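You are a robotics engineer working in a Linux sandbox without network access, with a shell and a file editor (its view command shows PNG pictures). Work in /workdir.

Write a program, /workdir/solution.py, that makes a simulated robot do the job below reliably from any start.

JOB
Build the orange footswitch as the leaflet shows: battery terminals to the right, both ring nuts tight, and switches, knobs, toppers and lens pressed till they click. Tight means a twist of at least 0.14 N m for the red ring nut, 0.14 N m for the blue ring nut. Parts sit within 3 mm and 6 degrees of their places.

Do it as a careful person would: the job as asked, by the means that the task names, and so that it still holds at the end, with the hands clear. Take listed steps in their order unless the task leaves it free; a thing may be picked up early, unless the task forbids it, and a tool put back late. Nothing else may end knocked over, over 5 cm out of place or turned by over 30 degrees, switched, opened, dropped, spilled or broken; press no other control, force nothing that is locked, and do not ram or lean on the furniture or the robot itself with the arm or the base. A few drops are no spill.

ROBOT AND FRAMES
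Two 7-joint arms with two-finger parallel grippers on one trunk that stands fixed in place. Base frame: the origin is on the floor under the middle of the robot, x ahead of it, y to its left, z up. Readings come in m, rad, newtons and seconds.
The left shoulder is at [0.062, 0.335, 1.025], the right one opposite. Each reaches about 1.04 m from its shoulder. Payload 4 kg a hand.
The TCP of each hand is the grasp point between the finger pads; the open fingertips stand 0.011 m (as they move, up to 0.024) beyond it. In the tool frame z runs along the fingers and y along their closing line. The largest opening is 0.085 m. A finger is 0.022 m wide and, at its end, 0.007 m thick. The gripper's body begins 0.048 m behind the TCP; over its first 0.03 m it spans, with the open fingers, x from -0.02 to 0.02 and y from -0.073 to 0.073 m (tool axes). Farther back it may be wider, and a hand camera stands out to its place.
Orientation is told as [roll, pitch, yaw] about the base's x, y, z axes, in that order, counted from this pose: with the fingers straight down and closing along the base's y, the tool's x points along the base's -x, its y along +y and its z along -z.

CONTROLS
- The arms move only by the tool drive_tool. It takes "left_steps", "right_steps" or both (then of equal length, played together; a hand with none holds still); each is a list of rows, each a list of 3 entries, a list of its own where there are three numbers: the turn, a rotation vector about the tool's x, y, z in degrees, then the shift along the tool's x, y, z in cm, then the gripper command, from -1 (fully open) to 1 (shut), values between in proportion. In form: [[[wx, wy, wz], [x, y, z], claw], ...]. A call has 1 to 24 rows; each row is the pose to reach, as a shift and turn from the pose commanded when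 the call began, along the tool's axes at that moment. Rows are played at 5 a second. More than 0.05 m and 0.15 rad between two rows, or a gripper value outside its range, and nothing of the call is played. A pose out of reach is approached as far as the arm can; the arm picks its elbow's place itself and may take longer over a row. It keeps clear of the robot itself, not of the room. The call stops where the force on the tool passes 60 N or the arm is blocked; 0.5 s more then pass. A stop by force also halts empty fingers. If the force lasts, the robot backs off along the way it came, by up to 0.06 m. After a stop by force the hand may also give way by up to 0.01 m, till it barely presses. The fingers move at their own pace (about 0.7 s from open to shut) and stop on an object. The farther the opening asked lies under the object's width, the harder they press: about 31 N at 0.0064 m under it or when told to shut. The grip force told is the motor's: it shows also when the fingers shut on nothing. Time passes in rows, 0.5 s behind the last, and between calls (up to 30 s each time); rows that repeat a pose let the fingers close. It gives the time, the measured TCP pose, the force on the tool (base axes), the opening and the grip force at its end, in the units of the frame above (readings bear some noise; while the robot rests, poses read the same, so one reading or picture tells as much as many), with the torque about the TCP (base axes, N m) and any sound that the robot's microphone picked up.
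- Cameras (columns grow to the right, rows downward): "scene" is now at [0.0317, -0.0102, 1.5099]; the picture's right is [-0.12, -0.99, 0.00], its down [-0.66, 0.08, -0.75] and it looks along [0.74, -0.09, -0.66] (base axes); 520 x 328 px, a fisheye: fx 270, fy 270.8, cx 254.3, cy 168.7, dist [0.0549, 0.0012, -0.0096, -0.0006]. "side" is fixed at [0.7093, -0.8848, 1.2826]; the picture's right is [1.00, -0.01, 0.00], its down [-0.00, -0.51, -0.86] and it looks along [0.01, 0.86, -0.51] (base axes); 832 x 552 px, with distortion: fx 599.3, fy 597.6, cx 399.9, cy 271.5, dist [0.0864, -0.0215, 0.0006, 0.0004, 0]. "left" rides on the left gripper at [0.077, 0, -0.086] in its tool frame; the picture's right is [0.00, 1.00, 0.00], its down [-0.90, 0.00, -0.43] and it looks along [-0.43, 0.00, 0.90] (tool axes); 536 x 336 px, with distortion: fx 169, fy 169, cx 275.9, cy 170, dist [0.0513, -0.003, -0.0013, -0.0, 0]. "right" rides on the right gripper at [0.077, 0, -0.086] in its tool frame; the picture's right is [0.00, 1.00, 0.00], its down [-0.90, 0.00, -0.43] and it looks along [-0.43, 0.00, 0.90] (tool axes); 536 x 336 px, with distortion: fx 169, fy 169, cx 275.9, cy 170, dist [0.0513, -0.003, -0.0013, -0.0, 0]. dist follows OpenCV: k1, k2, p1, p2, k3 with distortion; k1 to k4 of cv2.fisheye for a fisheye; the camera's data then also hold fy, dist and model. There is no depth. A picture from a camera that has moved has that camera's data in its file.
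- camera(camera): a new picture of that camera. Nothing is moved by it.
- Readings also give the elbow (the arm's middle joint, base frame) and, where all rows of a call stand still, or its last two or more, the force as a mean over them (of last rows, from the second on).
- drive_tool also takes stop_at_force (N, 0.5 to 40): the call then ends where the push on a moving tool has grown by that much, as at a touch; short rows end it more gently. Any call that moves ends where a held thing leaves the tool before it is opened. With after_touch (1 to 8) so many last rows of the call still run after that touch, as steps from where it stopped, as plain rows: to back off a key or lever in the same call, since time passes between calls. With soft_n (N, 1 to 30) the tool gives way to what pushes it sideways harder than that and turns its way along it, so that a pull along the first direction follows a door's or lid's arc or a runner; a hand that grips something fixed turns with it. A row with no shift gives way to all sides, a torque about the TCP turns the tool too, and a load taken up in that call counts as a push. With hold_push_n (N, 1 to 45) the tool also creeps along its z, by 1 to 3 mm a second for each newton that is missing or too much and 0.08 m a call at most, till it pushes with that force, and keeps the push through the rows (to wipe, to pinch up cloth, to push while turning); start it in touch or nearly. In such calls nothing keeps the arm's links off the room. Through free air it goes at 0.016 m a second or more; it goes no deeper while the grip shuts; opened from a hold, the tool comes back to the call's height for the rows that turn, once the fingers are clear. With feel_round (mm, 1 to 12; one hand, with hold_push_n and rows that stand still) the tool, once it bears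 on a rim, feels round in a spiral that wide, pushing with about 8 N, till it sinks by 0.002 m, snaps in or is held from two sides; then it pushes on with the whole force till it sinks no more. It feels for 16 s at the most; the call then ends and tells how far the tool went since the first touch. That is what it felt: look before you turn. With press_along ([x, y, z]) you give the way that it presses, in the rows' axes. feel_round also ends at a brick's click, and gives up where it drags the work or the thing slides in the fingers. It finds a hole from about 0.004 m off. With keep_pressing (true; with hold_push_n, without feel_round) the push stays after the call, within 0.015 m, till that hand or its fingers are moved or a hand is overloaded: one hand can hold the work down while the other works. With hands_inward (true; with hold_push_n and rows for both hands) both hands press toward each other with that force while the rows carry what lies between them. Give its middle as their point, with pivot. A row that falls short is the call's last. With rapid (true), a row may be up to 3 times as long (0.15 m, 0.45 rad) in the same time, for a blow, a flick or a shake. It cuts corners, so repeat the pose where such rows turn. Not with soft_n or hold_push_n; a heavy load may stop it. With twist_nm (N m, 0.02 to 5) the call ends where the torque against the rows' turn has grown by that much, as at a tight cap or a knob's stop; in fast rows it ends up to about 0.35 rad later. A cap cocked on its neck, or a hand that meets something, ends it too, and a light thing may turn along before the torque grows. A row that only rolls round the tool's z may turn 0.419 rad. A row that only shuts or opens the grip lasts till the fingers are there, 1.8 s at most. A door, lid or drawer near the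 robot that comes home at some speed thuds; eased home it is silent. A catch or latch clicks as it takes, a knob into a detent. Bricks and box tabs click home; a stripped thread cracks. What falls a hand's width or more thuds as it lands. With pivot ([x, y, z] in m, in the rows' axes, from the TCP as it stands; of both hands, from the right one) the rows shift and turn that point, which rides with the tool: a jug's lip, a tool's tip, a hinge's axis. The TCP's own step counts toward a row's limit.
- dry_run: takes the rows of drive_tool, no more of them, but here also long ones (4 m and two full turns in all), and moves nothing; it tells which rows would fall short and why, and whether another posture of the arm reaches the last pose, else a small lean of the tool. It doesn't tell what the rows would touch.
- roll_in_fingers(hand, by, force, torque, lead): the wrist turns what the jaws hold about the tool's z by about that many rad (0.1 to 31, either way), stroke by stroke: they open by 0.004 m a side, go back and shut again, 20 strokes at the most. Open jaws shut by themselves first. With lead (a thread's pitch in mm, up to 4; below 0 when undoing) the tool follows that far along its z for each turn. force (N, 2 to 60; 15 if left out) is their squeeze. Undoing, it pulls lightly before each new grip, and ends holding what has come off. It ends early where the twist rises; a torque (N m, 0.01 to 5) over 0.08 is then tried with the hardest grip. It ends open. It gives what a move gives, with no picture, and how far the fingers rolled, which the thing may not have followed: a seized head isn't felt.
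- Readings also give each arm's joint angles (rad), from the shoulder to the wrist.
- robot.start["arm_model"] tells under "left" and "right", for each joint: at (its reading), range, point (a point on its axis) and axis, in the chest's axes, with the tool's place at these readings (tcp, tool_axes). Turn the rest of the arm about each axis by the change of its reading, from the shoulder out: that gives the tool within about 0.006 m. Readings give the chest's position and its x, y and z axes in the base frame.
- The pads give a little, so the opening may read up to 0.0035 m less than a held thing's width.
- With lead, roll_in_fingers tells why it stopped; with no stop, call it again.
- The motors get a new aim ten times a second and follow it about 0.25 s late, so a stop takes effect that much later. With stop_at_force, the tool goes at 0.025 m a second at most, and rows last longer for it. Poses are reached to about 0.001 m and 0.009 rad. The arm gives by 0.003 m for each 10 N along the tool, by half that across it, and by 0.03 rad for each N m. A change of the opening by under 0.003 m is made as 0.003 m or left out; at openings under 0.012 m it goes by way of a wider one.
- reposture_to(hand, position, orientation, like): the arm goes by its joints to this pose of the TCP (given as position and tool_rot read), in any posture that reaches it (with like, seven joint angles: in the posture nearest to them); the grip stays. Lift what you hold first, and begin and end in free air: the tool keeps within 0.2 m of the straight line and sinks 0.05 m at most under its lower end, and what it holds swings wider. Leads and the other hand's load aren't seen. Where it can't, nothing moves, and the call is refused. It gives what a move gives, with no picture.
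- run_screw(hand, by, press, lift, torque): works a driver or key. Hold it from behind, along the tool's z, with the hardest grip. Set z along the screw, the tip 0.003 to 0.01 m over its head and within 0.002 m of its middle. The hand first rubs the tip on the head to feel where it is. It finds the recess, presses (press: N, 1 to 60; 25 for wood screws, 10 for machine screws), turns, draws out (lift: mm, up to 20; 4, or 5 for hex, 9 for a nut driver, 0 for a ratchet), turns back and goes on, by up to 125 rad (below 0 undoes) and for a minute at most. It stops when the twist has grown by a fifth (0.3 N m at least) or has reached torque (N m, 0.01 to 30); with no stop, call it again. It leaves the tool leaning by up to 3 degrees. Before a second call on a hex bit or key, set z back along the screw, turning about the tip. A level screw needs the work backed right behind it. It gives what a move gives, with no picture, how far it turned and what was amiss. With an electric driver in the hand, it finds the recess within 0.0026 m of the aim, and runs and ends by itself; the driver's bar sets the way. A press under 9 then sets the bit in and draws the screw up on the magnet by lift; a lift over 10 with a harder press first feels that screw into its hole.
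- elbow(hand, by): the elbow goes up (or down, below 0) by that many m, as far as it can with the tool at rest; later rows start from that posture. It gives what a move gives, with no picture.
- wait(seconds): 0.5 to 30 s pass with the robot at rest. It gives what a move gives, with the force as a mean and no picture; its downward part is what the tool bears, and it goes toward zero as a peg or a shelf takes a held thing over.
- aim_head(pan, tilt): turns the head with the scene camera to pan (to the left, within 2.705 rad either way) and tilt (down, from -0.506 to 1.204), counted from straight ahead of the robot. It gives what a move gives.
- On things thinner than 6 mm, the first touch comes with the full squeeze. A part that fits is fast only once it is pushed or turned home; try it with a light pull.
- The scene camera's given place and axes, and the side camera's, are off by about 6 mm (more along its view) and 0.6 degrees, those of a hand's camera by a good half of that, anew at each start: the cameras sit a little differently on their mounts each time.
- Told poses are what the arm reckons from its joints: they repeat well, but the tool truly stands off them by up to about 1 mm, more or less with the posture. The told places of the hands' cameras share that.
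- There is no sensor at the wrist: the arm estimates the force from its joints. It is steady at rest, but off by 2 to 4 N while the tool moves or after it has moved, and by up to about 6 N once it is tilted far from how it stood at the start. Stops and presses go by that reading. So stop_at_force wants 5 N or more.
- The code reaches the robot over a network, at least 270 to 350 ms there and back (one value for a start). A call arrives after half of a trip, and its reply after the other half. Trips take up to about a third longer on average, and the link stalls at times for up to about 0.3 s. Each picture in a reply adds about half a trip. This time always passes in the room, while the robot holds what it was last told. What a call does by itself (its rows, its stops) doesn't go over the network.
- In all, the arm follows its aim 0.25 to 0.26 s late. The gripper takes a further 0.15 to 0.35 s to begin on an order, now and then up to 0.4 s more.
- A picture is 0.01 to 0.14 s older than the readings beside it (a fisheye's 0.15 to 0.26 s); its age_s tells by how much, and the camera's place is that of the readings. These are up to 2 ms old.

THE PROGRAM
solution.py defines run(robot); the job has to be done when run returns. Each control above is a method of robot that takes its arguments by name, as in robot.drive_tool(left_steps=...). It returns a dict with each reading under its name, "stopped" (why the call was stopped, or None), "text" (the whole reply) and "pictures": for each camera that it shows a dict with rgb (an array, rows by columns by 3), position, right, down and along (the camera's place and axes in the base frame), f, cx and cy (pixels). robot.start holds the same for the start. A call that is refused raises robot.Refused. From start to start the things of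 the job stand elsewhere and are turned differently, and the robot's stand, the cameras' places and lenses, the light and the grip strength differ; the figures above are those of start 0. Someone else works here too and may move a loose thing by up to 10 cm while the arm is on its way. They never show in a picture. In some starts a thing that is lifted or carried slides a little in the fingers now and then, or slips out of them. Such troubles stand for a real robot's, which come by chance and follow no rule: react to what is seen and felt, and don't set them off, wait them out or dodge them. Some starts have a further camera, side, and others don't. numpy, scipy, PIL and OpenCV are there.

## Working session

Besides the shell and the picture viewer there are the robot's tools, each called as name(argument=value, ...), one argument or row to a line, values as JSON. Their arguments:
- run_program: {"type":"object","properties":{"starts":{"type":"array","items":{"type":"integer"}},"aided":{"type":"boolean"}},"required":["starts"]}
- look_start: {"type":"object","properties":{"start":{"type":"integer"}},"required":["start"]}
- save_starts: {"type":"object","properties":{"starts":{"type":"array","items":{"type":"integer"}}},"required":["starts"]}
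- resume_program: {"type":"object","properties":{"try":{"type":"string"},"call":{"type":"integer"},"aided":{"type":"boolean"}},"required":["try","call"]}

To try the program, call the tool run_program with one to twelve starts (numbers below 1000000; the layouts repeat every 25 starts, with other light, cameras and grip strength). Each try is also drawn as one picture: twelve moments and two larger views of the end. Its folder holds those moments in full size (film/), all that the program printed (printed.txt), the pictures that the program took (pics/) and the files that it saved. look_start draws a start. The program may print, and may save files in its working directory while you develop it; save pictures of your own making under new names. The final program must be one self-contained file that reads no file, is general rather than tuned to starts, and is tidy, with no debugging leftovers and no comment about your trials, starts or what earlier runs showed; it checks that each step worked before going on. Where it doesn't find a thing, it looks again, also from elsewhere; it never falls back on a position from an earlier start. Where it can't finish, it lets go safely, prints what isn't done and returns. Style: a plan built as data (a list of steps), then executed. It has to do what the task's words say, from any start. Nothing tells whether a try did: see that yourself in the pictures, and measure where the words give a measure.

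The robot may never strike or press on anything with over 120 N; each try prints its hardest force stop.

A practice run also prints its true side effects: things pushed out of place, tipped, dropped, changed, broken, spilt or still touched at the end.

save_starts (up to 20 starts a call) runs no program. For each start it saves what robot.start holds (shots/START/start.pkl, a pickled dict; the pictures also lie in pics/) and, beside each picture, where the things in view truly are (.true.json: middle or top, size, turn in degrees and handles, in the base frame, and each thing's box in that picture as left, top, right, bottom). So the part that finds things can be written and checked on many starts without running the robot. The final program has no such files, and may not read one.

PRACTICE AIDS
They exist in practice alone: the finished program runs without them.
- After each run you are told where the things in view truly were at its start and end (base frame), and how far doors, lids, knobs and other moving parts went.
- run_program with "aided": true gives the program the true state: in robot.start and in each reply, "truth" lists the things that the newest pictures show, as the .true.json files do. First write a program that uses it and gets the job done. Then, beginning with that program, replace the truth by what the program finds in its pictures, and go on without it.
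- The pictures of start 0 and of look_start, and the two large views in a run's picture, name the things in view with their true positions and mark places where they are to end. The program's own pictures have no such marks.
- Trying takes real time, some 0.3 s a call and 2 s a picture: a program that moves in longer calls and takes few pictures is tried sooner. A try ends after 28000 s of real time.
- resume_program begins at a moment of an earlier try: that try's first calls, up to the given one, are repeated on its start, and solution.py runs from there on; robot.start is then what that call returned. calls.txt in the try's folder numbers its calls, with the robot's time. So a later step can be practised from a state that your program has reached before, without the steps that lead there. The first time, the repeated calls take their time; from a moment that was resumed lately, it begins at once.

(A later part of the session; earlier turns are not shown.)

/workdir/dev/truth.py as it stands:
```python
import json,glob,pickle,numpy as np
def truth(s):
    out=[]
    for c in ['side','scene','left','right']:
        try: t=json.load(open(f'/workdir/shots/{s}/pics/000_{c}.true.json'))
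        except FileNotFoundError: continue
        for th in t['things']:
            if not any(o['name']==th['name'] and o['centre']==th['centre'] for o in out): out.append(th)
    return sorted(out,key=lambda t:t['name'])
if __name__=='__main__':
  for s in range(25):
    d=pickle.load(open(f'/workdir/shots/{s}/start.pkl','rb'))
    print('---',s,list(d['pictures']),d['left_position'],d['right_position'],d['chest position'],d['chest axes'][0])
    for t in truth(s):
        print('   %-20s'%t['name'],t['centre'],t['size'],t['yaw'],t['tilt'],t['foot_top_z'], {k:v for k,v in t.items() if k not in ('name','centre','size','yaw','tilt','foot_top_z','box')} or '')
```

View /workdir/dev/m0.png

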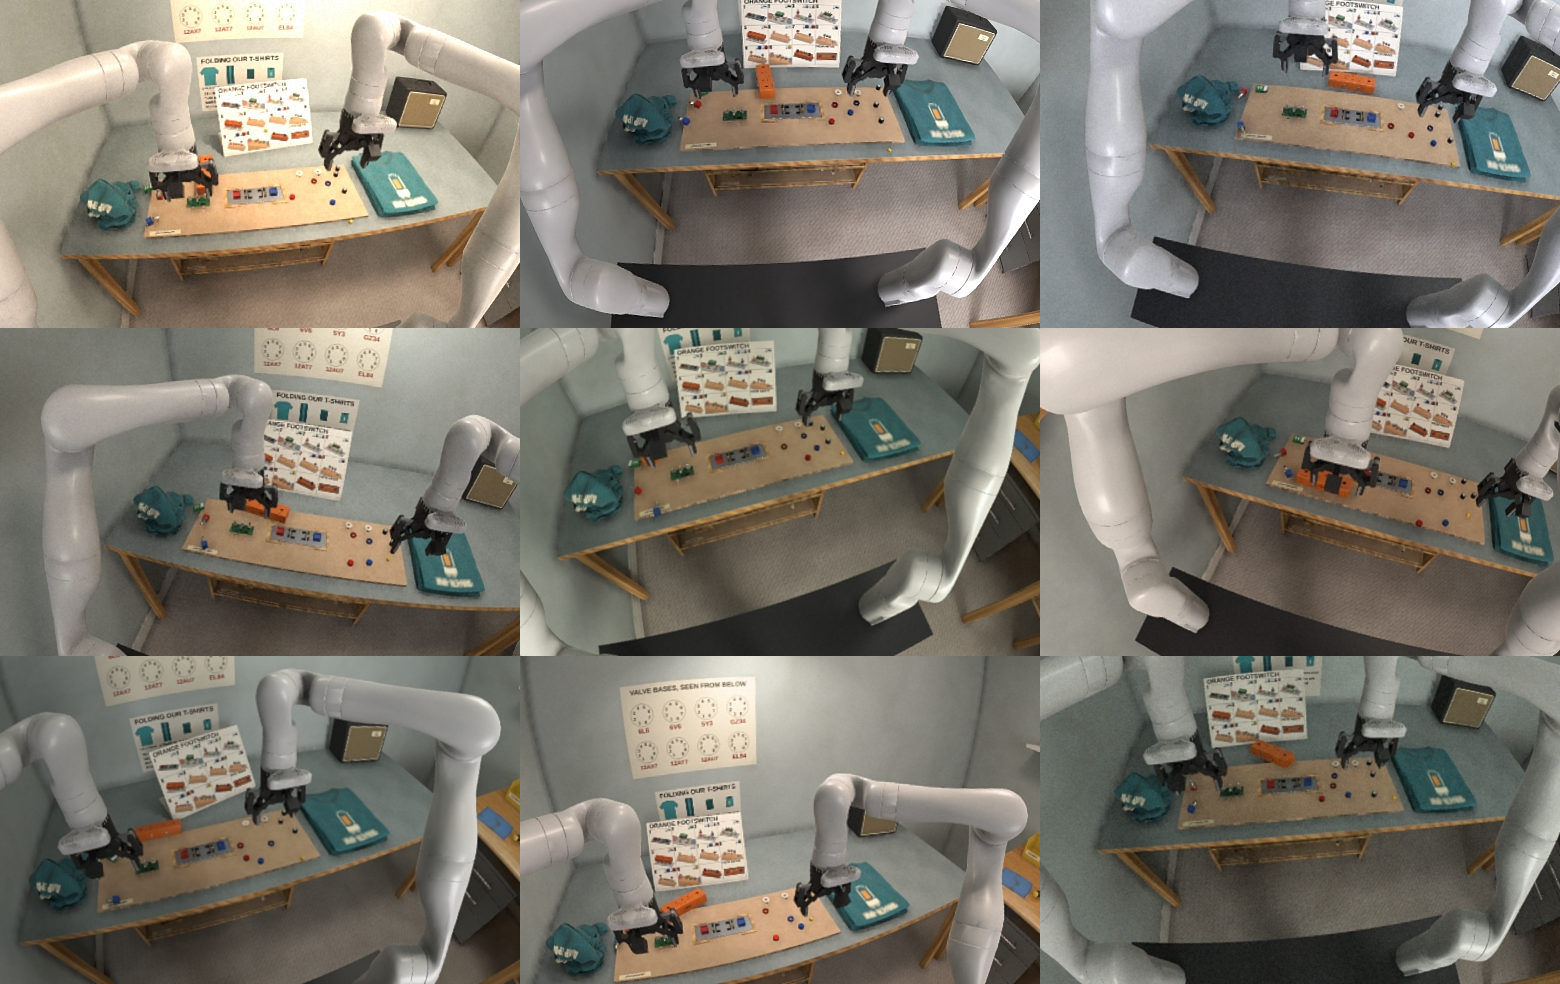

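```bash
cd /workdir; python3 - <<'E'
import sys; sys.path.insert(0,'dev')
from truth import truth
for n in ['footswitch plate','orange cover','green battery','red stomp switch','blue stomp switch','yellow lens']:
    print('==',n)
    for s in range(25):
        for t in truth(s):
            if t['name']==n: print(s,t['centre'],int(t['yaw']),t['tilt'],t['foot_top_z'],end=' | ' if s%2==0 else '\n')
    print()
print('odd ones')
for s in range(25):
    T=truth(s)
    if len(T)!=16: print(s,len(T))
    for t in T:
        if t['name'] not in ['footswitch plate','orange cover','green battery','red stomp switch','blue stomp switch','yellow lens']:
            if t['tilt']!=0 or (t['foot_top_z'][0] not in (0.757,0.765)) or (t['name'] in('circuit card','nylon washer') and t['yaw']!=-90): print(s,t)
E
```

```text
== footswitch plate
0 [0.696, -0.1, 0.772] -90 0 [0.757, 0.788] | 1 [0.696, -0.1, 0.772] -90 0 [0.757, 0.788]
2 [0.696, -0.1, 0.772] -90 0 [0.757, 0.788] | 3 [0.696, 0.0, 0.772] -90 0 [0.757, 0.788]
4 [0.696, -0.1, 0.772] -90 0 [0.757, 0.788] | 5 [0.696, -0.1, 0.772] -90 0 [0.757, 0.788]
6 [0.696, -0.05, 0.772] -90 0 [0.757, 0.788] | 7 [0.696, -0.05, 0.772] -90 0 [0.757, 0.788]
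8 [0.696, -0.05, 0.772] -90 0 [0.757, 0.788] | 9 [0.696, -0.05, 0.772] -90 0 [0.757, 0.788]
10 [0.696, -0.1, 0.772] -90 0 [0.757, 0.788] | 11 [0.696, 0.0, 0.772] -90 0 [0.757, 0.788]
12 [0.696, -0.05, 0.772] -90 0 [0.757, 0.788] | 13 [0.696, -0.05, 0.772] -90 0 [0.757, 0.788]
15 [0.696, -0.1, 0.772] -90 0 [0.757, 0.788]
16 [0.696, -0.05, 0.772] -90 0 [0.757, 0.788] | 17 [0.696, -0.05, 0.772] -90 0 [0.757, 0.788]
18 [0.696, -0.05, 0.772] -90 0 [0.757, 0.788] | 19 [0.696, -0.05, 0.772] -90 0 [0.757, 0.788]
20 [0.696, -0.05, 0.772] -90 0 [0.757, 0.788] | 22 [0.696, -0.05, 0.772] -90 0 [0.757, 0.788] | 23 [0.696, 0.05, 0.772] -90 0 [0.757, 0.788]
24 [0.696, -0.05, 0.772] -90 0 [0.757, 0.788] | 
== orange cover
0 [0.816, 0.084, 0.776] 179 0 [0.757, 0.796] | 1 [0.859, -0.004, 0.773] 4 5 [0.745, 0.802]
2 [0.889, -0.094, 0.764] 85 0 [0.745, 0.784] | 3 [0.797, 0.144, 0.776] -101 0 [0.757, 0.796]
4 [0.86, 0.207, 0.773] -13 5 [0.745, 0.802] | 5 [0.608, 0.106, 0.776] -93 0 [0.757, 0.796]
6 [0.851, 0.104, 0.771] 89 14 [0.745, 0.797] | 7 [0.844, 0.082, 0.774] -61 8 [0.745, 0.803]
8 [0.866, 0.006, 0.773] 48 6 [0.745, 0.8] | 9 [0.866, 0.226, 0.773] 4 5 [0.745, 0.801]
10 [0.848, 0.03, 0.774] -129 7 [0.745, 0.803] | 11 [0.888, -0.019, 0.771] -66 13 [0.745, 0.796]
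12 [0.863, 0.109, 0.77] 85 13 [0.745, 0.796] | 13 [0.842, -0.004, 0.775] 125 8 [0.745, 0.804]
14 [0.839, -0.008, 0.774] -85 16 [0.745, 0.802] | 15 [0.84, 0.0, 0.774] 100 13 [0.745, 0.803]
16 [0.856, 0.192, 0.774] -35 6 [0.745, 0.802] | 17 [0.871, 0.17, 0.772] 135 5 [0.745, 0.8]
18 [0.848, 0.021, 0.773] -108 9 [0.745, 0.801] | 19 [0.86, 0.147, 0.764] -90 0 [0.745, 0.784]
20 [0.837, 0.012, 0.775] 116 9 [0.745, 0.805] | 21 [0.6, 0.075, 0.776] -93 0 [0.757, 0.796]
22 [0.847, 0.173, 0.772] 92 14 [0.745, 0.799] | 23 [0.822, 0.199, 0.776] -99 0 [0.757, 0.796]
24 [0.881, 0.006, 0.764] 105 0 [0.745, 0.784] | 
== green battery
0 [0.775, 0.311, 0.762] -77 19 [0.745, 0.779] | 1 [0.817, 0.249, 0.765] 113 0 [0.757, 0.774]
2 [0.786, 0.255, 0.765] -90 0 [0.757, 0.774] | 3 [0.759, 0.411, 0.762] -64 19 [0.745, 0.779]
4 [0.795, 0.295, 0.765] 78 0 [0.757, 0.774] | 5 [0.786, 0.255, 0.765] -90 0 [0.757, 0.774]
6 [0.766, 0.296, 0.765] -133 0 [0.757, 0.774] | 7 [0.786, 0.305, 0.765] -90 0 [0.757, 0.774]
8 [0.818, 0.32, 0.765] 115 0 [0.757, 0.774] | 9 [0.793, 0.336, 0.765] -58 0 [0.757, 0.774]
10 [0.806, 0.233, 0.765] -137 0 [0.757, 0.774] | 11 [0.786, 0.355, 0.765] -90 0 [0.757, 0.774]
12 [0.772, 0.347, 0.765] 143 0 [0.757, 0.774] | 13 [0.772, 0.333, 0.765] 162 0 [0.757, 0.774]
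14 [0.786, 0.255, 0.765] -90 0 [0.757, 0.774] | 15 [0.758, 0.283, 0.765] -162 0 [0.757, 0.774]
16 [0.786, 0.305, 0.765] -90 0 [0.757, 0.774] | 17 [0.786, 0.305, 0.765] -90 0 [0.757, 0.774]
18 [0.804, 0.33, 0.765] -126 0 [0.757, 0.774] | 19 [0.769, 0.346, 0.765] 114 0 [0.757, 0.774]
20 [0.845, 0.303, 0.758] 89 90 [0.745, 0.771] | 21 [0.815, 0.34, 0.765] 25 0 [0.757, 0.774]
22 [0.815, 0.301, 0.765] -11 0 [0.757, 0.774] | 23 [0.772, 0.381, 0.765] -3 0 [0.757, 0.774]
24 [0.742, 0.363, 0.761] 37 20 [0.744, 0.778] | 
== red stomp switch
0 [0.721, 0.26, 0.782] -90 0 [0.757, 0.807] | 1 [0.756, 0.269, 0.767] 65 90 [0.757, 0.778]
2 [0.76, 0.332, 0.755] 73 90 [0.745, 0.766] | 3 [0.691, 0.363, 0.767] 166 90 [0.757, 0.778]
4 [0.664, 0.289, 0.767] 48 90 [0.757, 0.778] | 5 [0.689, 0.3, 0.767] 90 90 [0.757, 0.778]
6 [0.756, 0.367, 0.759] 42 83 [0.745, 0.772] | 7 [0.746, 0.29, 0.767] -117 90 [0.757, 0.778]
8 [0.721, 0.31, 0.782] -90 0 [0.757, 0.807] | 9 [0.683, 0.337, 0.767] -11 90 [0.757, 0.778]
10 [0.666, 0.238, 0.767] -74 90 [0.757, 0.778] | 11 [0.721, 0.36, 0.782] -90 0 [0.757, 0.807]
12 [0.679, 0.319, 0.767] 34 90 [0.757, 0.778] | 13 [0.721, 0.31, 0.782] -90 0 [0.757, 0.807]
14 [0.747, 0.318, 0.76] 90 117 [0.738, 0.781] | 15 [0.668, 0.317, 0.755] 157 90 [0.745, 0.766]
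16 [0.737, 0.343, 0.767] 106 90 [0.757, 0.778] | 17 [0.721, 0.31, 0.782] -90 0 [0.757, 0.807]
18 [0.654, 0.302, 0.767] -180 90 [0.757, 0.778] | 19 [0.64, 0.348, 0.767] 107 90 [0.757, 0.778]
20 [0.793, 0.361, 0.759] 147 82 [0.745, 0.772] | 21 [0.71, 0.373, 0.755] 80 90 [0.745, 0.766]
22 [0.739, 0.338, 0.767] 31 90 [0.757, 0.778] | 23 [0.693, 0.479, 0.755] 92 90 [0.745, 0.766]
24 [0.671, 0.334, 0.767] -128 90 [0.757, 0.778] | 
== blue stomp switch
0 [0.611, 0.27, 0.767] -58 90 [0.757, 0.778] | 1 [0.675, 0.302, 0.767] 82 90 [0.757, 0.778]
2 [0.579, 0.278, 0.767] -151 90 [0.757, 0.778] | 3 [0.588, 0.327, 0.767] 32 90 [0.757, 0.778]
4 [0.558, 0.213, 0.767] 174 90 [0.757, 0.778] | 5 [0.617, 0.245, 0.767] 45 90 [0.757, 0.778]
6 [0.571, 0.289, 0.767] 84 90 [0.757, 0.778] | 7 [0.701, 0.346, 0.767] 115 90 [0.757, 0.778]
8 [0.628, 0.299, 0.767] -16 90 [0.757, 0.778] | 9 [0.613, 0.385, 0.755] 72 90 [0.745, 0.766]
10 [0.575, 0.209, 0.767] -95 90 [0.757, 0.778] | 11 [0.593, 0.227, 0.767] -118 90 [0.757, 0.778]
12 [0.644, 0.357, 0.761] 88 76 [0.745, 0.777] | 13 [0.665, 0.34, 0.767] 146 90 [0.757, 0.778]
14 [0.616, 0.272, 0.767] -134 90 [0.757, 0.778] | 15 [0.611, 0.23, 0.767] -42 90 [0.757, 0.778]
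16 [0.572, 0.364, 0.759] 160 81 [0.745, 0.773] | 17 [0.681, 0.344, 0.767] 126 90 [0.757, 0.778]
18 [0.574, 0.247, 0.767] 120 90 [0.757, 0.778] | 19 [0.583, 0.331, 0.767] -22 90 [0.757, 0.778]
20 [0.641, 0.348, 0.767] 108 90 [0.757, 0.778] | 21 [0.583, 0.32, 0.767] 7 90 [0.757, 0.778]
22 [0.6, 0.36, 0.761] 161 78 [0.745, 0.776] | 23 [0.569, 0.39, 0.767] -85 90 [0.757, 0.778]
24 [0.56, 0.287, 0.767] -145 90 [0.757, 0.778] | 
== yellow lens
0 [0.533, -0.423, 0.751] 23 0 [0.745, 0.758] | 1 [0.513, -0.426, 0.751] -54 87 [0.743, 0.76]
2 [0.549, -0.467, 0.763] 118 0 [0.757, 0.77] | 3 [0.646, -0.337, 0.763] 25 0 [0.757, 0.77]
4 [0.594, -0.473, 0.763] -167 0 [0.757, 0.77] | 5 [0.644, -0.43, 0.763] 44 0 [0.757, 0.77]
6 [0.555, -0.379, 0.763] -139 0 [0.757, 0.77] | 7 [0.636, -0.37, 0.763] 44 0 [0.757, 0.77]
8 [0.6, -0.426, 0.763] -120 0 [0.757, 0.77] | 9 [0.646, -0.367, 0.763] 165 0 [0.757, 0.77]
10 [0.6, -0.41, 0.763] -11 0 [0.757, 0.77] | 11 [0.6, -0.368, 0.763] 107 0 [0.757, 0.77]
12 [0.622, -0.364, 0.763] -70 0 [0.757, 0.77] | 13 [0.611, -0.377, 0.763] 59 0 [0.757, 0.77]
14 [0.661, -0.422, 0.763] 98 0 [0.757, 0.77] | 15 [0.652, -0.487, 0.763] 26 0 [0.757, 0.77]
16 [0.623, -0.384, 0.763] -176 0 [0.757, 0.77] | 17 [0.56, -0.386, 0.763] 133 0 [0.757, 0.77]
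18 [0.532, -0.405, 0.751] 119 0 [0.745, 0.758] | 19 [0.587, -0.355, 0.763] -40 0 [0.757, 0.77]
20 [0.531, -0.34, 0.751] -102 0 [0.745, 0.758] | 21 [0.568, -0.368, 0.763] 153 0 [0.757, 0.77]
22 [0.516, -0.377, 0.752] -170 117 [0.741, 0.763] | 23 [0.557, -0.306, 0.763] -90 0 [0.757, 0.77]
24 [0.608, -0.383, 0.763] -91 0 [0.757, 0.77] | 
odd ones
11 {'name': 'red switch topper', 'centre': [0.51, -0.221, 0.751], 'size': [0.022, 0.022, 0.012], 'yaw': 20.0, 'tilt': 180, 'foot_top_z': [0.745, 0.757], 'box': [280, 422, 305, 444]}
14 {'name': 'fluted knob', 'centre': [0.84, -0.509, 0.754], 'size': [0.019, 0.019, 0.018], 'yaw': -88.0, 'tilt': 87, 'foot_top_z': [0.741, 0.767], 'box': [446, 430, 464, 448]}
20 {'name': 'red switch topper', 'centre': [0.507, -0.246, 0.751], 'size': [0.022, 0.022, 0.012], 'yaw': -28.0, 'tilt': 180, 'foot_top_z': [0.745, 0.757], 'box': [244, 408, 265, 429]}
21 15
22 {'name': 'blue switch topper', 'centre': [0.505, -0.348, 0.751], 'size': [0.022, 0.022, 0.012], 'yaw': -3.0, 'tilt': 180, 'foot_top_z': [0.745, 0.757], 'box': [301, 425, 321, 443]}
```

```bash
cd /workdir; cat > dev/lib0.py <<'E'
import numpy as np, cv2, pickle, time
from scipy.spatial.transform import Rotation as Rot
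R0=np.diag([-1.,1.,-1.])
def rpy(r=0,p=0,y=0): return Rot.from_euler('xyz',[r,p,y],degrees=True).as_matrix()@R0
CAM_P=np.array([0.077,0,-0.086])
class Bot:
    def __init__(s,robot):
        s.r=robot; s.st=dict(robot.start); s.claw={'left':-1,'right':-1}; s.n=0; s.log=[]
    def upd(s,rep):
        s.st.update({k:v for k,v in rep.items()}); return rep
    def pose(s,h):
        return np.array(s.st[h+'_position']),Rot.from_euler('xyz',s.st[h+'_tool_rot']).as_matrix()@R0
    def go(s,h,p,R=None,claw=None,step=0.04,ang=0.13,**kw):
        for _ in range(6):
            p0,Rc=s.pose(h)
            if R is None: R=Rc
            if claw is not None: s.claw[h]=claw
            d=Rc.T@(np.array(p)-p0); w=Rot.from_matrix(Rc.T@R).as_rotvec()
            n=max(1,int(np.ceil(max(np.linalg.norm(d)/step,np.linalg.norm(w)/ang))))
            rows=[[list(np.degrees(w*(i+1)/n)),list(100*d*(i+1)/n),s.claw[h]] for i in range(min(n,24))]
            rep=s.upd(s.r.drive_tool(**{h+'_steps':rows},**kw))
            if n<=24 or rep['stopped']: break
        if rep['stopped']: print('stopped',rep['stopped'])
        return rep
    def pic(s,c,tag=''):
        rep=s.upd(s.r.camera(camera=c)); p=rep['pictures'][c]
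        s.log.append((tag,c,p,{k:v for k,v in s.st.items() if k not in('pictures','text','arm_model')}))
        return p
    def save(s): pickle.dump(s.log,open('log.pkl','wb'))
E
cat dev/lib0.py > solution.py; cat >> solution.py <<'E'
def run(robot):
    b=Bot(robot)
    rep=b.go('left',[0.5,0.35,1.0],rpy())
    print(rep['text']); print({k:v for k,v in rep.items() if k not in('text','pictures')}, list(rep['pictures']))
    b.go('right',[0.70,-0.1,0.95],rpy())
    b.pic('right','over')
    print(b.st['text'])
    for x,y,z,p in [(0.92,-0.05,0.98,-30),(0.95,-0.12,0.95,-35),(0.95,0.02,0.95,-35)]:
        b.go('right',[x,y,z],rpy(0,p,0)); b.pic('right','leaf')
    b.go('right',[0.75,-0.1,0.95],rpy())
    for x,y,z,p,yaw in [(0.74,-0.1,0.83,25,0),(0.74,-0.05,0.82,25,0),(0.74,-0.15,0.82,25,0),(0.696,-0.1,0.82,0,0),(0.72,-0.1,0.82,-25,0),(0.78,-0.33,0.80,0,0),(0.66,-0.40,0.80,0,0)]:
        b.go('right',[x,y,z],rpy(0,p,yaw)); b.pic('right','plate')
    b.go('right',[0.6,-0.35,1.0],rpy())
    for x,y,z,p,yaw in [(0.72,0.11,0.84,25,0),(0.68,0.11,0.83,0,0),(0.70,0.11,0.83,-25,0),(0.85,0.084,0.84,25,0),(0.82,0.084,0.84,0,-80),(0.73,0.27,0.85,0,0),(0.78,0.30,0.83,0,0),(0.62,0.27,0.82,0,0)]:
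        b.go('left',[x,y,z],rpy(0,p,yaw)); b.pic('left','l')
    b.go('left',[0.5,0.35,1.0],rpy())
    b.pic('side'); b.pic('scene')
    b.save()
E
```

```text
(no output)
```

run_program(
  starts=[0],
)

```text
start 0: the program ran to its end; ended at 56 s after 44 calls; force stops 0; side effects: none; picture: runs/003_start0/film.png
truly, at the start (base frame, m): green battery middle [0.775, 0.311, 0.762], turned -77.0 degrees; nylon washer middle [0.786, -0.29, 0.766], turned -90.0 degrees; nylon washer middle [0.786, -0.37, 0.766], turned -90.0 degrees; circuit card middle [0.681, 0.11, 0.781], turned -90.0 degrees; orange cover middle [0.816, 0.084, 0.776], turned 179.0 degrees; red stomp switch middle [0.721, 0.26, 0.782], turned -90.0 degrees; red ring nut middle [0.74, -0.34, 0.761], turned 27.0 degrees; red switch topper middle [0.668, -0.235, 0.763], turned -77.0 degrees; blue stomp switch middle [0.611, 0.27, 0.767], turned -58.0 degrees; blue ring nut middle [0.72, -0.392, 0.761], turned -74.0 degrees; blue switch topper middle [0.622, -0.379, 0.763], turned 60.0 degrees; fluted knob middle [0.796, -0.46, 0.766], turned -90.0 degrees; fluted knob middle [0.763, -0.441, 0.766], turned -170.0 degrees; fluted knob middle [0.67, -0.444, 0.766], turned 32.0 degrees; yellow lens middle [0.533, -0.423, 0.751], turned 23.0 degrees; footswitch plate middle [0.696, -0.1, 0.772], turned -90.0 degrees
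truly, at the end (base frame, m): green battery middle [0.775, 0.311, 0.762], turned -77.0 degrees; nylon washer middle [0.786, -0.29, 0.766], turned -90.0 degrees; nylon washer middle [0.786, -0.37, 0.766], turned -90.0 degrees; circuit card middle [0.681, 0.11, 0.781], turned -90.0 degrees; orange cover middle [0.816, 0.084, 0.776], turned 179.0 degrees; red stomp switch middle [0.721, 0.26, 0.782], turned -90.0 degrees; red ring nut middle [0.74, -0.34, 0.761], turned 27.0 degrees; red switch topper middle [0.668, -0.235, 0.763], turned -77.0 degrees; blue stomp switch middle [0.611, 0.27, 0.767], turned -58.0 degrees; blue ring nut middle [0.72, -0.392, 0.761], turned -74.0 degrees; blue switch topper middle [0.622, -0.379, 0.763], turned 60.0 degrees; fluted knob middle [0.796, -0.46, 0.766], turned -90.0 degrees; fluted knob middle [0.763, -0.441, 0.766], turned -170.0 degrees; fluted knob middle [0.67, -0.444, 0.766], turned 32.0 degrees; yellow lens middle [0.533, -0.423, 0.751], turned 23.0 degrees; teal t-shirt middle [0.684, 0.441, 0.789], its own corners (two of the hem, then the upper outer ends) [[0.692, 0.348, 0.748], [0.665, 0.452, 0.747], [0.813, 0.361, 0.757], [0.624, 0.372, 0.746]], the middle of its top edge [0.716, 0.552, 0.75], 12% lying open

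clock: 2.9
left_position: [0.4892, 0.293, 1.0093]
left_tool_rot: [0.0, 0.005, -0.023]
left_contact_force: [0.3, 1.2, 0.1]
left_wrist_torque: [-0.18, -0.04, -0.03]
left_width: 0.0853
left_gripper_force: 0.2
left_joint angles: [-0.075, 0.34, -0.216, 1.574, 0.075, 1.239, 3.009]
left_elbow: [0.198, 0.3458, 1.422]
right_position: [0.4615, -0.287, 1.099]
right_tool_rot: [0.002, -0.002, -0.002]
right_contact_force: [0.4, 1.4, 0.5]
right_wrist_torque: [-0.29, 0.15, 0.13]
right_width: 0.0853
right_gripper_force: 0.1
right_joint angles: [-0.71, 0.501, -1.34, 1.415, 0.485, 1.595, 2.555]
right_elbow: [0.2018, -0.466, 1.3969]
left joints allow a turn about the tool's z of: [1.047, -6.283]
the left upper arm leant on something, up to 62 N
chest position: [0.0001, -0.0001, 1.0248]
chest axes: [[1.0, 0.0, 0.0], [0.0, 1.0, 0.0], [0.0, 0.0, 1.0]]
head pan, tilt: [-0.115, 0.726]
hardest press of base, trunk or arm so far: 60 N
stops so far: 1
stopped in row 7 (left hand): the arm was blocked (upper arm on something outside); the commanded pose is now the measured one
{'stopped': 'stopped in row 7 (left hand): the arm was blocked (upper arm on something outside); the commanded pose is now the measured one', 'clock': 2.9, 'left_position': [0.4892, 0.293, 1.0093], 'left_tool_rot': [0.0, 0.005, -0.023], 'left_contact_force': [0.3, 1.2, 0.1], 'left_wrist_torque': [-0.18, -0.04, -0.03], 'left_width': 0.0853, 'left_gripper_force': 0.2, 'left_joint angles': [-0.075, 0.34, -0.216, 1.574, 0.075, 1.239, 3.009], 'left_elbow': [0.198, 0.3458, 1.422], 'right_position': [0.4615, -0.287, 1.099], 'right_tool_rot': [0.002, -0.002, -0.002], 'right_contact_force': [0.4, 1.4, 0.5], 'right_wrist_torque': [-0.29, 0.15, 0.13], 'right_width': 0.0853, 'right_gripper_force': 0.1, 'right_joint angles': [-0.71, 0.501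, -1.34, 1.415, 0.485, 1.595, 2.555], 'right_elbow': [0.2018, -0.466, 1.3969], "left joints allow a turn about the tool's z of": [1.047, -6.283], 'the left upper arm leant on something, up to 62 N': '', 'chest position': [0.0001, -0.0001, 1.0248], 'chest axes': [[1.0, 0.0, 0.0], [0.0, 1.0, 0.0], [0.0, 0.0, 1.0]], 'head pan, tilt': [-0.115, 0.726], 'hardest press of base, trunk or arm so far': '60 N', 'stops so far': 1, 'stopped in row 7 (left hand)': 'the arm was blocked (upper arm on something outside); the commanded pose is now the measured one'} []
taken
stopped stopped in row 5 (left hand): the arm was blocked (upper arm on something outside); the commanded pose is now the measured one
```

View /workdir/runs/003_start0/film.png

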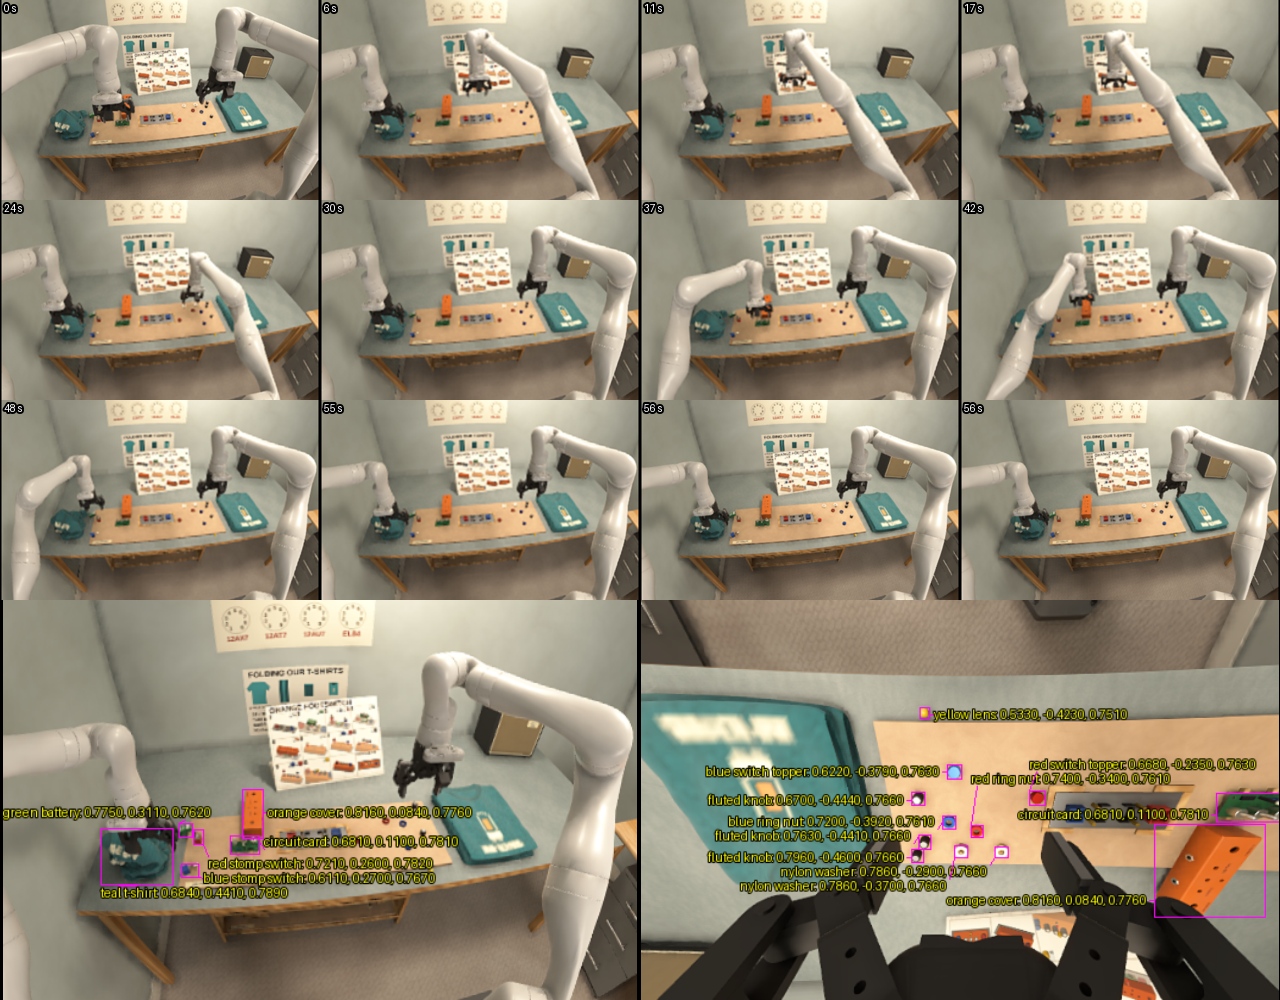

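```bash
cd /workdir; ls runs/003_start0 runs/003_start0/*/; cat runs/003_start0/calls.txt | cut -c1-200 | head -20
```

```text
runs/003_start0:
calls.txt
film
film.png
log.pkl
pics
printed.txt
solution.py

runs/003_start0/film/:
00_0s.png
01_6s.png
02_11s.png
03_17s.png
04_24s.png
05_30s.png
06_37s.png
07_42s.png
08_48s.png
09_55s.png
10_56s.png
11_56s.png

runs/003_start0/pics/:
000_left.json
000_left.png
000_right.json
000_right.png
000_scene.json
000_scene.png
000_side.json
000_side.png
004_right.json
004_right.png
006_right.json
006_right.png
008_right.json
008_right.png
011_right.json
011_right.png
014_right.json
014_right.png
016_right.json
016_right.png
019_right.json
019_right.png
021_right.json
021_right.png
023_right.json
023_right.png
026_right.json
026_right.png
028_right.json
028_right.png
032_left.json
032_left.png
035_left.json
035_left.png
037_left.json
037_left.png
039_left.json
039_left.png
042_left.json
042_left.png
045_left.json
045_left.png
047_left.json
047_left.png
049_left.json
049_left.png
052_side.json
052_side.png
053_scene.json
053_scene.png
1 2.9 s drive_tool
2 5.8 s drive_tool
3 6.1 s camera
4 7.9 s drive_tool
5 8.2 s camera
6 9.4 s drive_tool
7 9.8 s camera
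8 10.9 s drive_tool
9 11.3 s camera
10 12.5 s drive_tool
11 13.5 s drive_tool
12 13.8 s camera
13 15.0 s drive_tool
14 15.3 s camera
15 16.5 s drive_tool
16 16.9 s camera
17 19.1 s drive_tool
18 19.4 s camera
19 21.2 s drive_tool
20 21.5 s camera
```

```bash
cd /workdir; cat > dev/mont.py <<'E'
import sys
from PIL import Image
def mont(files,out,cols=2,scale=1.5,crop=None):
    ims=[Image.open(f).convert('RGB') if isinstance(f,str) else Image.fromarray(f) for f in files]
    if crop: ims=[i.crop(crop) for i in ims]
    ims=[i.resize((int(i.width*scale),int(i.height*scale)),Image.BICUBIC) for i in ims]
    w=max(i.width for i in ims);h=max(i.height for i in ims)
    W=Image.new('RGB',(w*cols,h*((len(ims)+cols-1)//cols)))
    for k,i in enumerate(ims): W.paste(i,((k%cols)*w,(k//cols)*h))
    W.save(out)
E
python3 - <<'E'
import sys; sys.path.insert(0,'dev')
from mont import *
from PIL import Image
p='runs/003_start0/pics/'
import numpy as np
mont([np.array(Image.open(p+f'{n}_right.png').convert('RGB').rotate(180)) for n in ['006','008']],'dev/a.png',1,3,(60,80,476,336))
E
```

```text
(no output)
```

View /workdir/dev/a.png

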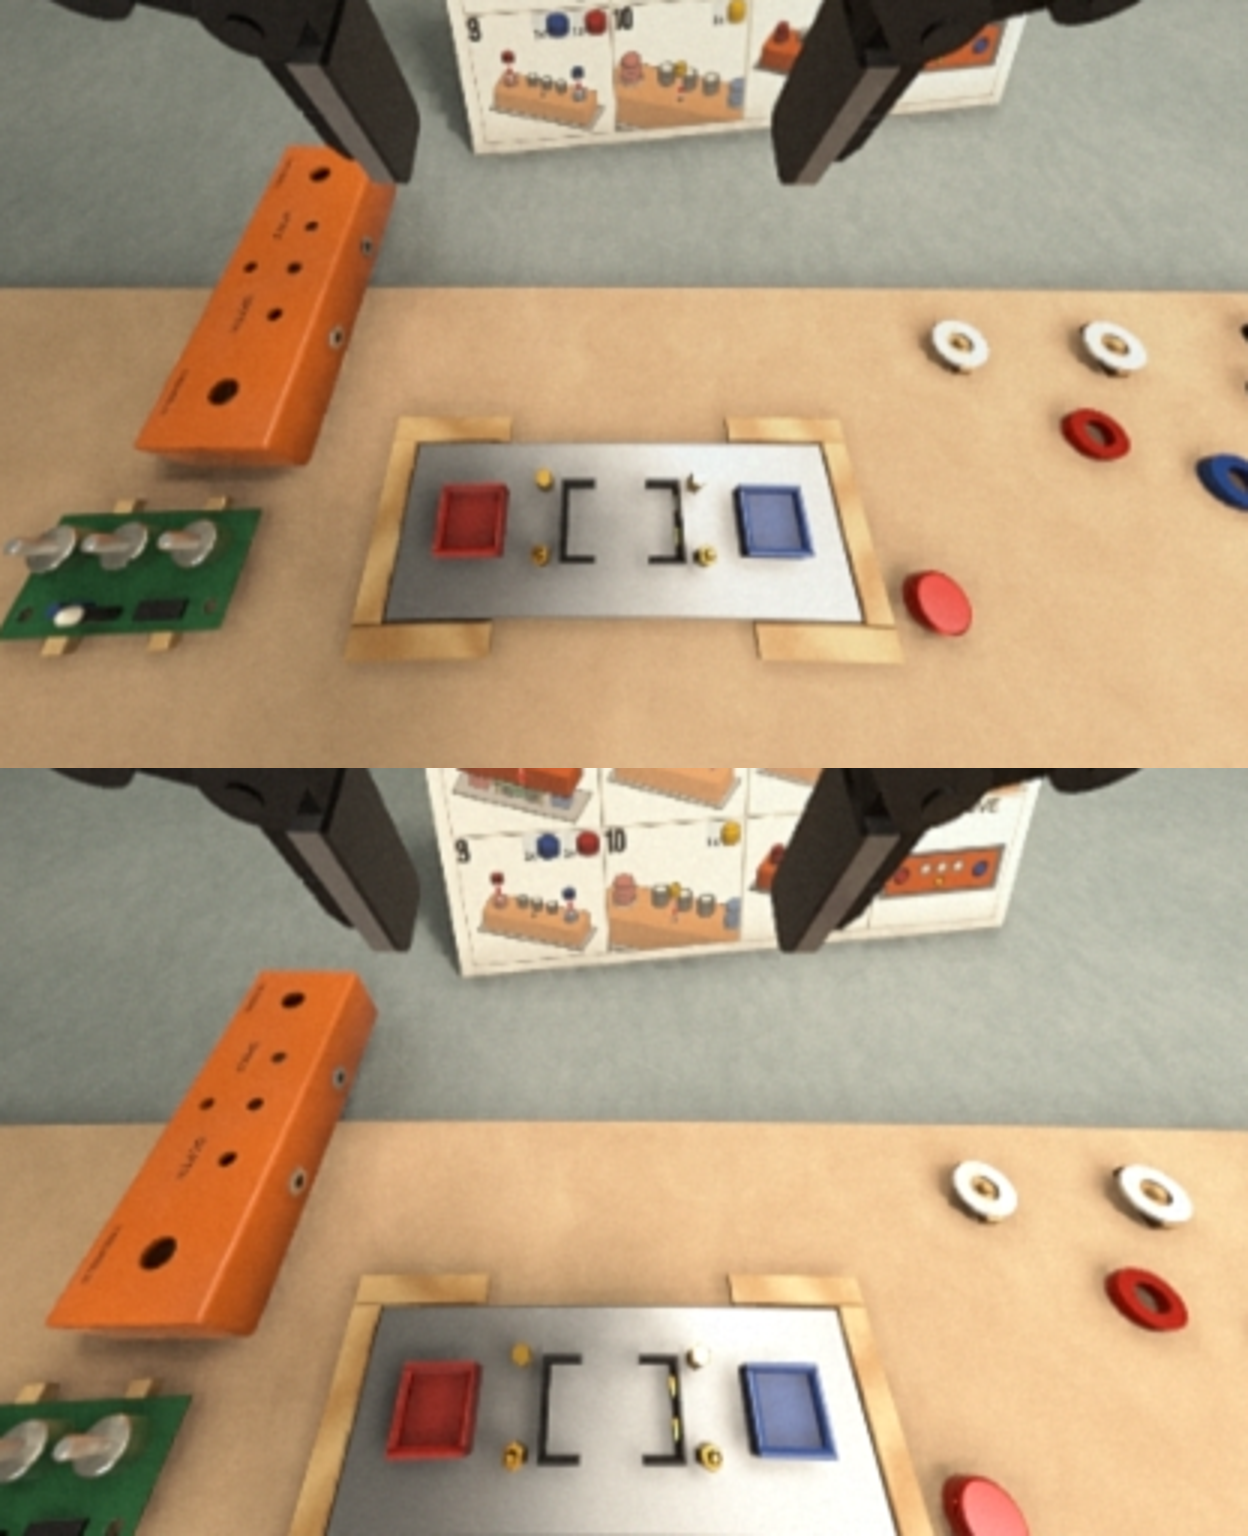

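```bash
cd /workdir; python3 - <<'E'
import pickle,numpy as np
L=pickle.load(open('runs/003_start0/log.pkl','rb'))
for tag,c,p,st in L:
    h=c if c in('left','right') else 'left'
    print(tag,c,st[h+'_position'],np.round(np.degrees(st[h+'_tool_rot']),1),p['position'],p['along'],st[h+'_elbow'],st[h+'_joint angles'])
E
```

```text
over right [0.7, -0.0994, 0.9507] [0.  0.1 0. ] [ 0.6224 -0.099   1.0367] [ 4.296e-01 -5.000e-04 -9.030e-01] [0.4351, -0.2571, 1.2019] [0.213, 1.148, -0.918, 0.387, 0.826, 1.744, 2.62]
leaf right [0.7538, -0.0882, 0.9573] [ 0.3 -7.9 -0.1] [ 0.6649 -0.0881  1.0326] [ 0.549   0.0048 -0.8358] [0.4361, -0.21, 1.1712] [0.328, 1.229, -0.853, 0.084, 0.881, 1.728, 2.756]
leaf right [0.7808, -0.0926, 0.955] [  0.1 -12.2   0. ] [ 0.6873 -0.0933  1.0234] [ 0.6116  0.0018 -0.7912] [0.438, -0.2061, 1.1621] [0.337, 1.248, -0.829, 0.044, 0.894, 1.663, 2.787]
leaf right [0.7892, -0.0877, 0.9537] [  0.4 -13.7  -0.1] [ 0.6933 -0.0881  1.0201] [ 0.6328  0.0067 -0.7743] [0.438, -0.202, 1.1589] [0.344, 1.257, -0.822, 0.031, 0.894, 1.637, 2.786]
plate right [0.7826, -0.0892, 0.9504] [  0.1 -12.3   0. ] [ 0.6881 -0.0897  1.019 ] [ 0.613   0.0027 -0.79  ] [0.438, -0.201, 1.1569] [0.347, 1.262, -0.822, 0.019, 0.89, 1.663, 2.794]
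plate right [0.7804, -0.0894, 0.9474] [  0.2 -11.8   0. ] [ 0.6869 -0.0896  1.0172] [ 0.6059  0.0033 -0.7955] [0.4389, -0.201, 1.156] [0.346, 1.265, -0.824, 0.023, 0.888, 1.667, 2.793]
plate right [0.7786, -0.0914, 0.9445] [  0.4 -11.1   0. ] [ 0.6857 -0.0918  1.0148] [ 0.5961  0.0056 -0.8029] [0.44, -0.206, 1.1568] [0.333, 1.262, -0.827, 0.047, 0.881, 1.665, 2.786]
plate right [0.6951, -0.0998, 0.8197] [ 0.1  0.1 -0.1] [ 0.6179 -0.0996  0.9071] [ 4.280e-01  9.000e-04 -9.037e-01] [0.453, -0.297, 1.17] [0.105, 1.229, -0.901, 0.738, 0.84, 1.426, 2.473]
plate right [0.7198, -0.0993, 0.8204] [ -0.2 -24.9   0.2] [ 0.613  -0.0992  0.8669] [ 0.7706 -0.0011 -0.6374] [0.4161, -0.3159, 1.2481] [0.059, 1.021, -0.728, 1.307, 1.157, 0.84, 1.997]
plate right [0.7804, -0.3302, 0.7996] [ 0.3 -0.1 -0.2] [ 0.7027 -0.3299  0.8862] [ 0.4317  0.0017 -0.902 ] [0.469, -0.3799, 1.1101] [-0.103, 1.379, -0.867, 0.321, 0.841, 1.55, 2.998]
plate right [0.6612, -0.3997, 0.7986] [-0.1  0.2  0.5] [ 0.5839 -0.4003  0.8858] [ 0.4278  0.0024 -0.9039] [0.3889, -0.5181, 1.2078] [-0.497, 1.131, -0.923, 1.166, 0.873, 1.234, 2.756]
l left [0.6622, 0.1558, 0.8801] [-0.4 18.1 -0.4] [0.6158 0.1566 0.986 ] [ 0.1283 -0.0072 -0.9918] [0.461, 0.2412, 1.1161] [0.234, 1.36, -0.538, 0.04, 0.438, 2.051, 2.861]
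l left [0.68, 0.11, 0.829] [ 0.3 -0.1 -0.1] [0.6032 0.1095 0.9149] [ 0.4326  0.0046 -0.9016] [0.4347, 0.2931, 1.212] [0.117, 1.121, -0.679, 0.855, 0.628, 1.326, 2.513]
l left [0.6997, 0.1105, 0.8305] [ -0.2 -24.7   0.6] [0.594  0.1095 0.8761] [ 0.769   0.0045 -0.6392] [0.383, 0.2878, 1.2909] [0.147, 0.894, -0.48, 1.405, 0.922, 0.682, 2.07]
l left [0.7653, 0.0976, 0.8346] [-0.2 -3.4 -0.1] [0.6832 0.098  0.9157] [ 0.4824 -0.0026 -0.876 ] [0.456, 0.211, 1.102] [0.307, 1.395, -0.644, 0.07, 0.654, 1.634, 2.794]
l left [0.7665, 0.0981, 0.8352] [-0.2 -3.4 -3.4] [0.6846 0.1032 0.9164] [ 0.4825 -0.0314 -0.8753] [0.4561, 0.2061, 1.0949] [0.319, 1.412, -0.639, 0.021, 0.649, 1.656, 2.873]
l left [0.7308, 0.27, 0.8504] [ 0.   0.  -0.3] [0.6541 0.2698 0.9363] [ 0.4307 -0.0021 -0.9025] [0.4359, 0.368, 1.2093] [-0.084, 1.126, -0.597, 0.721, 0.541, 1.401, 2.845]
l left [0.78, 0.2997, 0.8298] [-0.2  0.1 -0.3] [0.7031 0.2999 0.9159] [ 0.4303 -0.0022 -0.9027] [0.469, 0.341, 1.1239] [-0.012, 1.34, -0.569, 0.227, 0.55, 1.609, 3.035]
l left [0.6195, 0.269, 0.82] [ 0.  -0.1  0.2] [0.5427 0.2689 0.9058] [ 0.4308  0.0016 -0.9024] [0.3819, 0.4051, 1.2849] [-0.209, 0.913, -0.614, 1.36, 0.559, 1.04, 2.635]
 side [0.5587, 0.3136, 0.9146] [-0.2  0.1 -0.1] [ 0.7093 -0.8848  1.2826] [ 0.0064  0.8581 -0.5134] [0.3, 0.435, 1.354] [-0.387, 0.682, -0.712, 1.503, 0.468, 1.134, 2.73]
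 scene [0.5587, 0.3136, 0.9146] [-0.2  0.1 -0.1] [ 0.0317 -0.0102  1.5099] [ 0.7429 -0.0865 -0.6637] [0.3, 0.435, 1.354] [-0.387, 0.682, -0.712, 1.503, 0.468, 1.134, 2.73]
```

```bash
cd /workdir; python3 - <<'E'
import sys; sys.path.insert(0,'dev')
from mont import *
from PIL import Image
p='runs/003_start0/pics/'
import numpy as np
f=lambda n: np.array(Image.open(p+n+'.png').convert('RGB').rotate(180))
mont([f(n) for n in ['021_right','023_right','026_right','028_right']],'dev/a.png',2,2.6,(110,70,410,260))
mont([f(n) for n in ['035_left','037_left','039_left','045_left','047_left','049_left']],'dev/b.png',2,2.6,(110,70,410,260))
E
```

```text
(no output)
```

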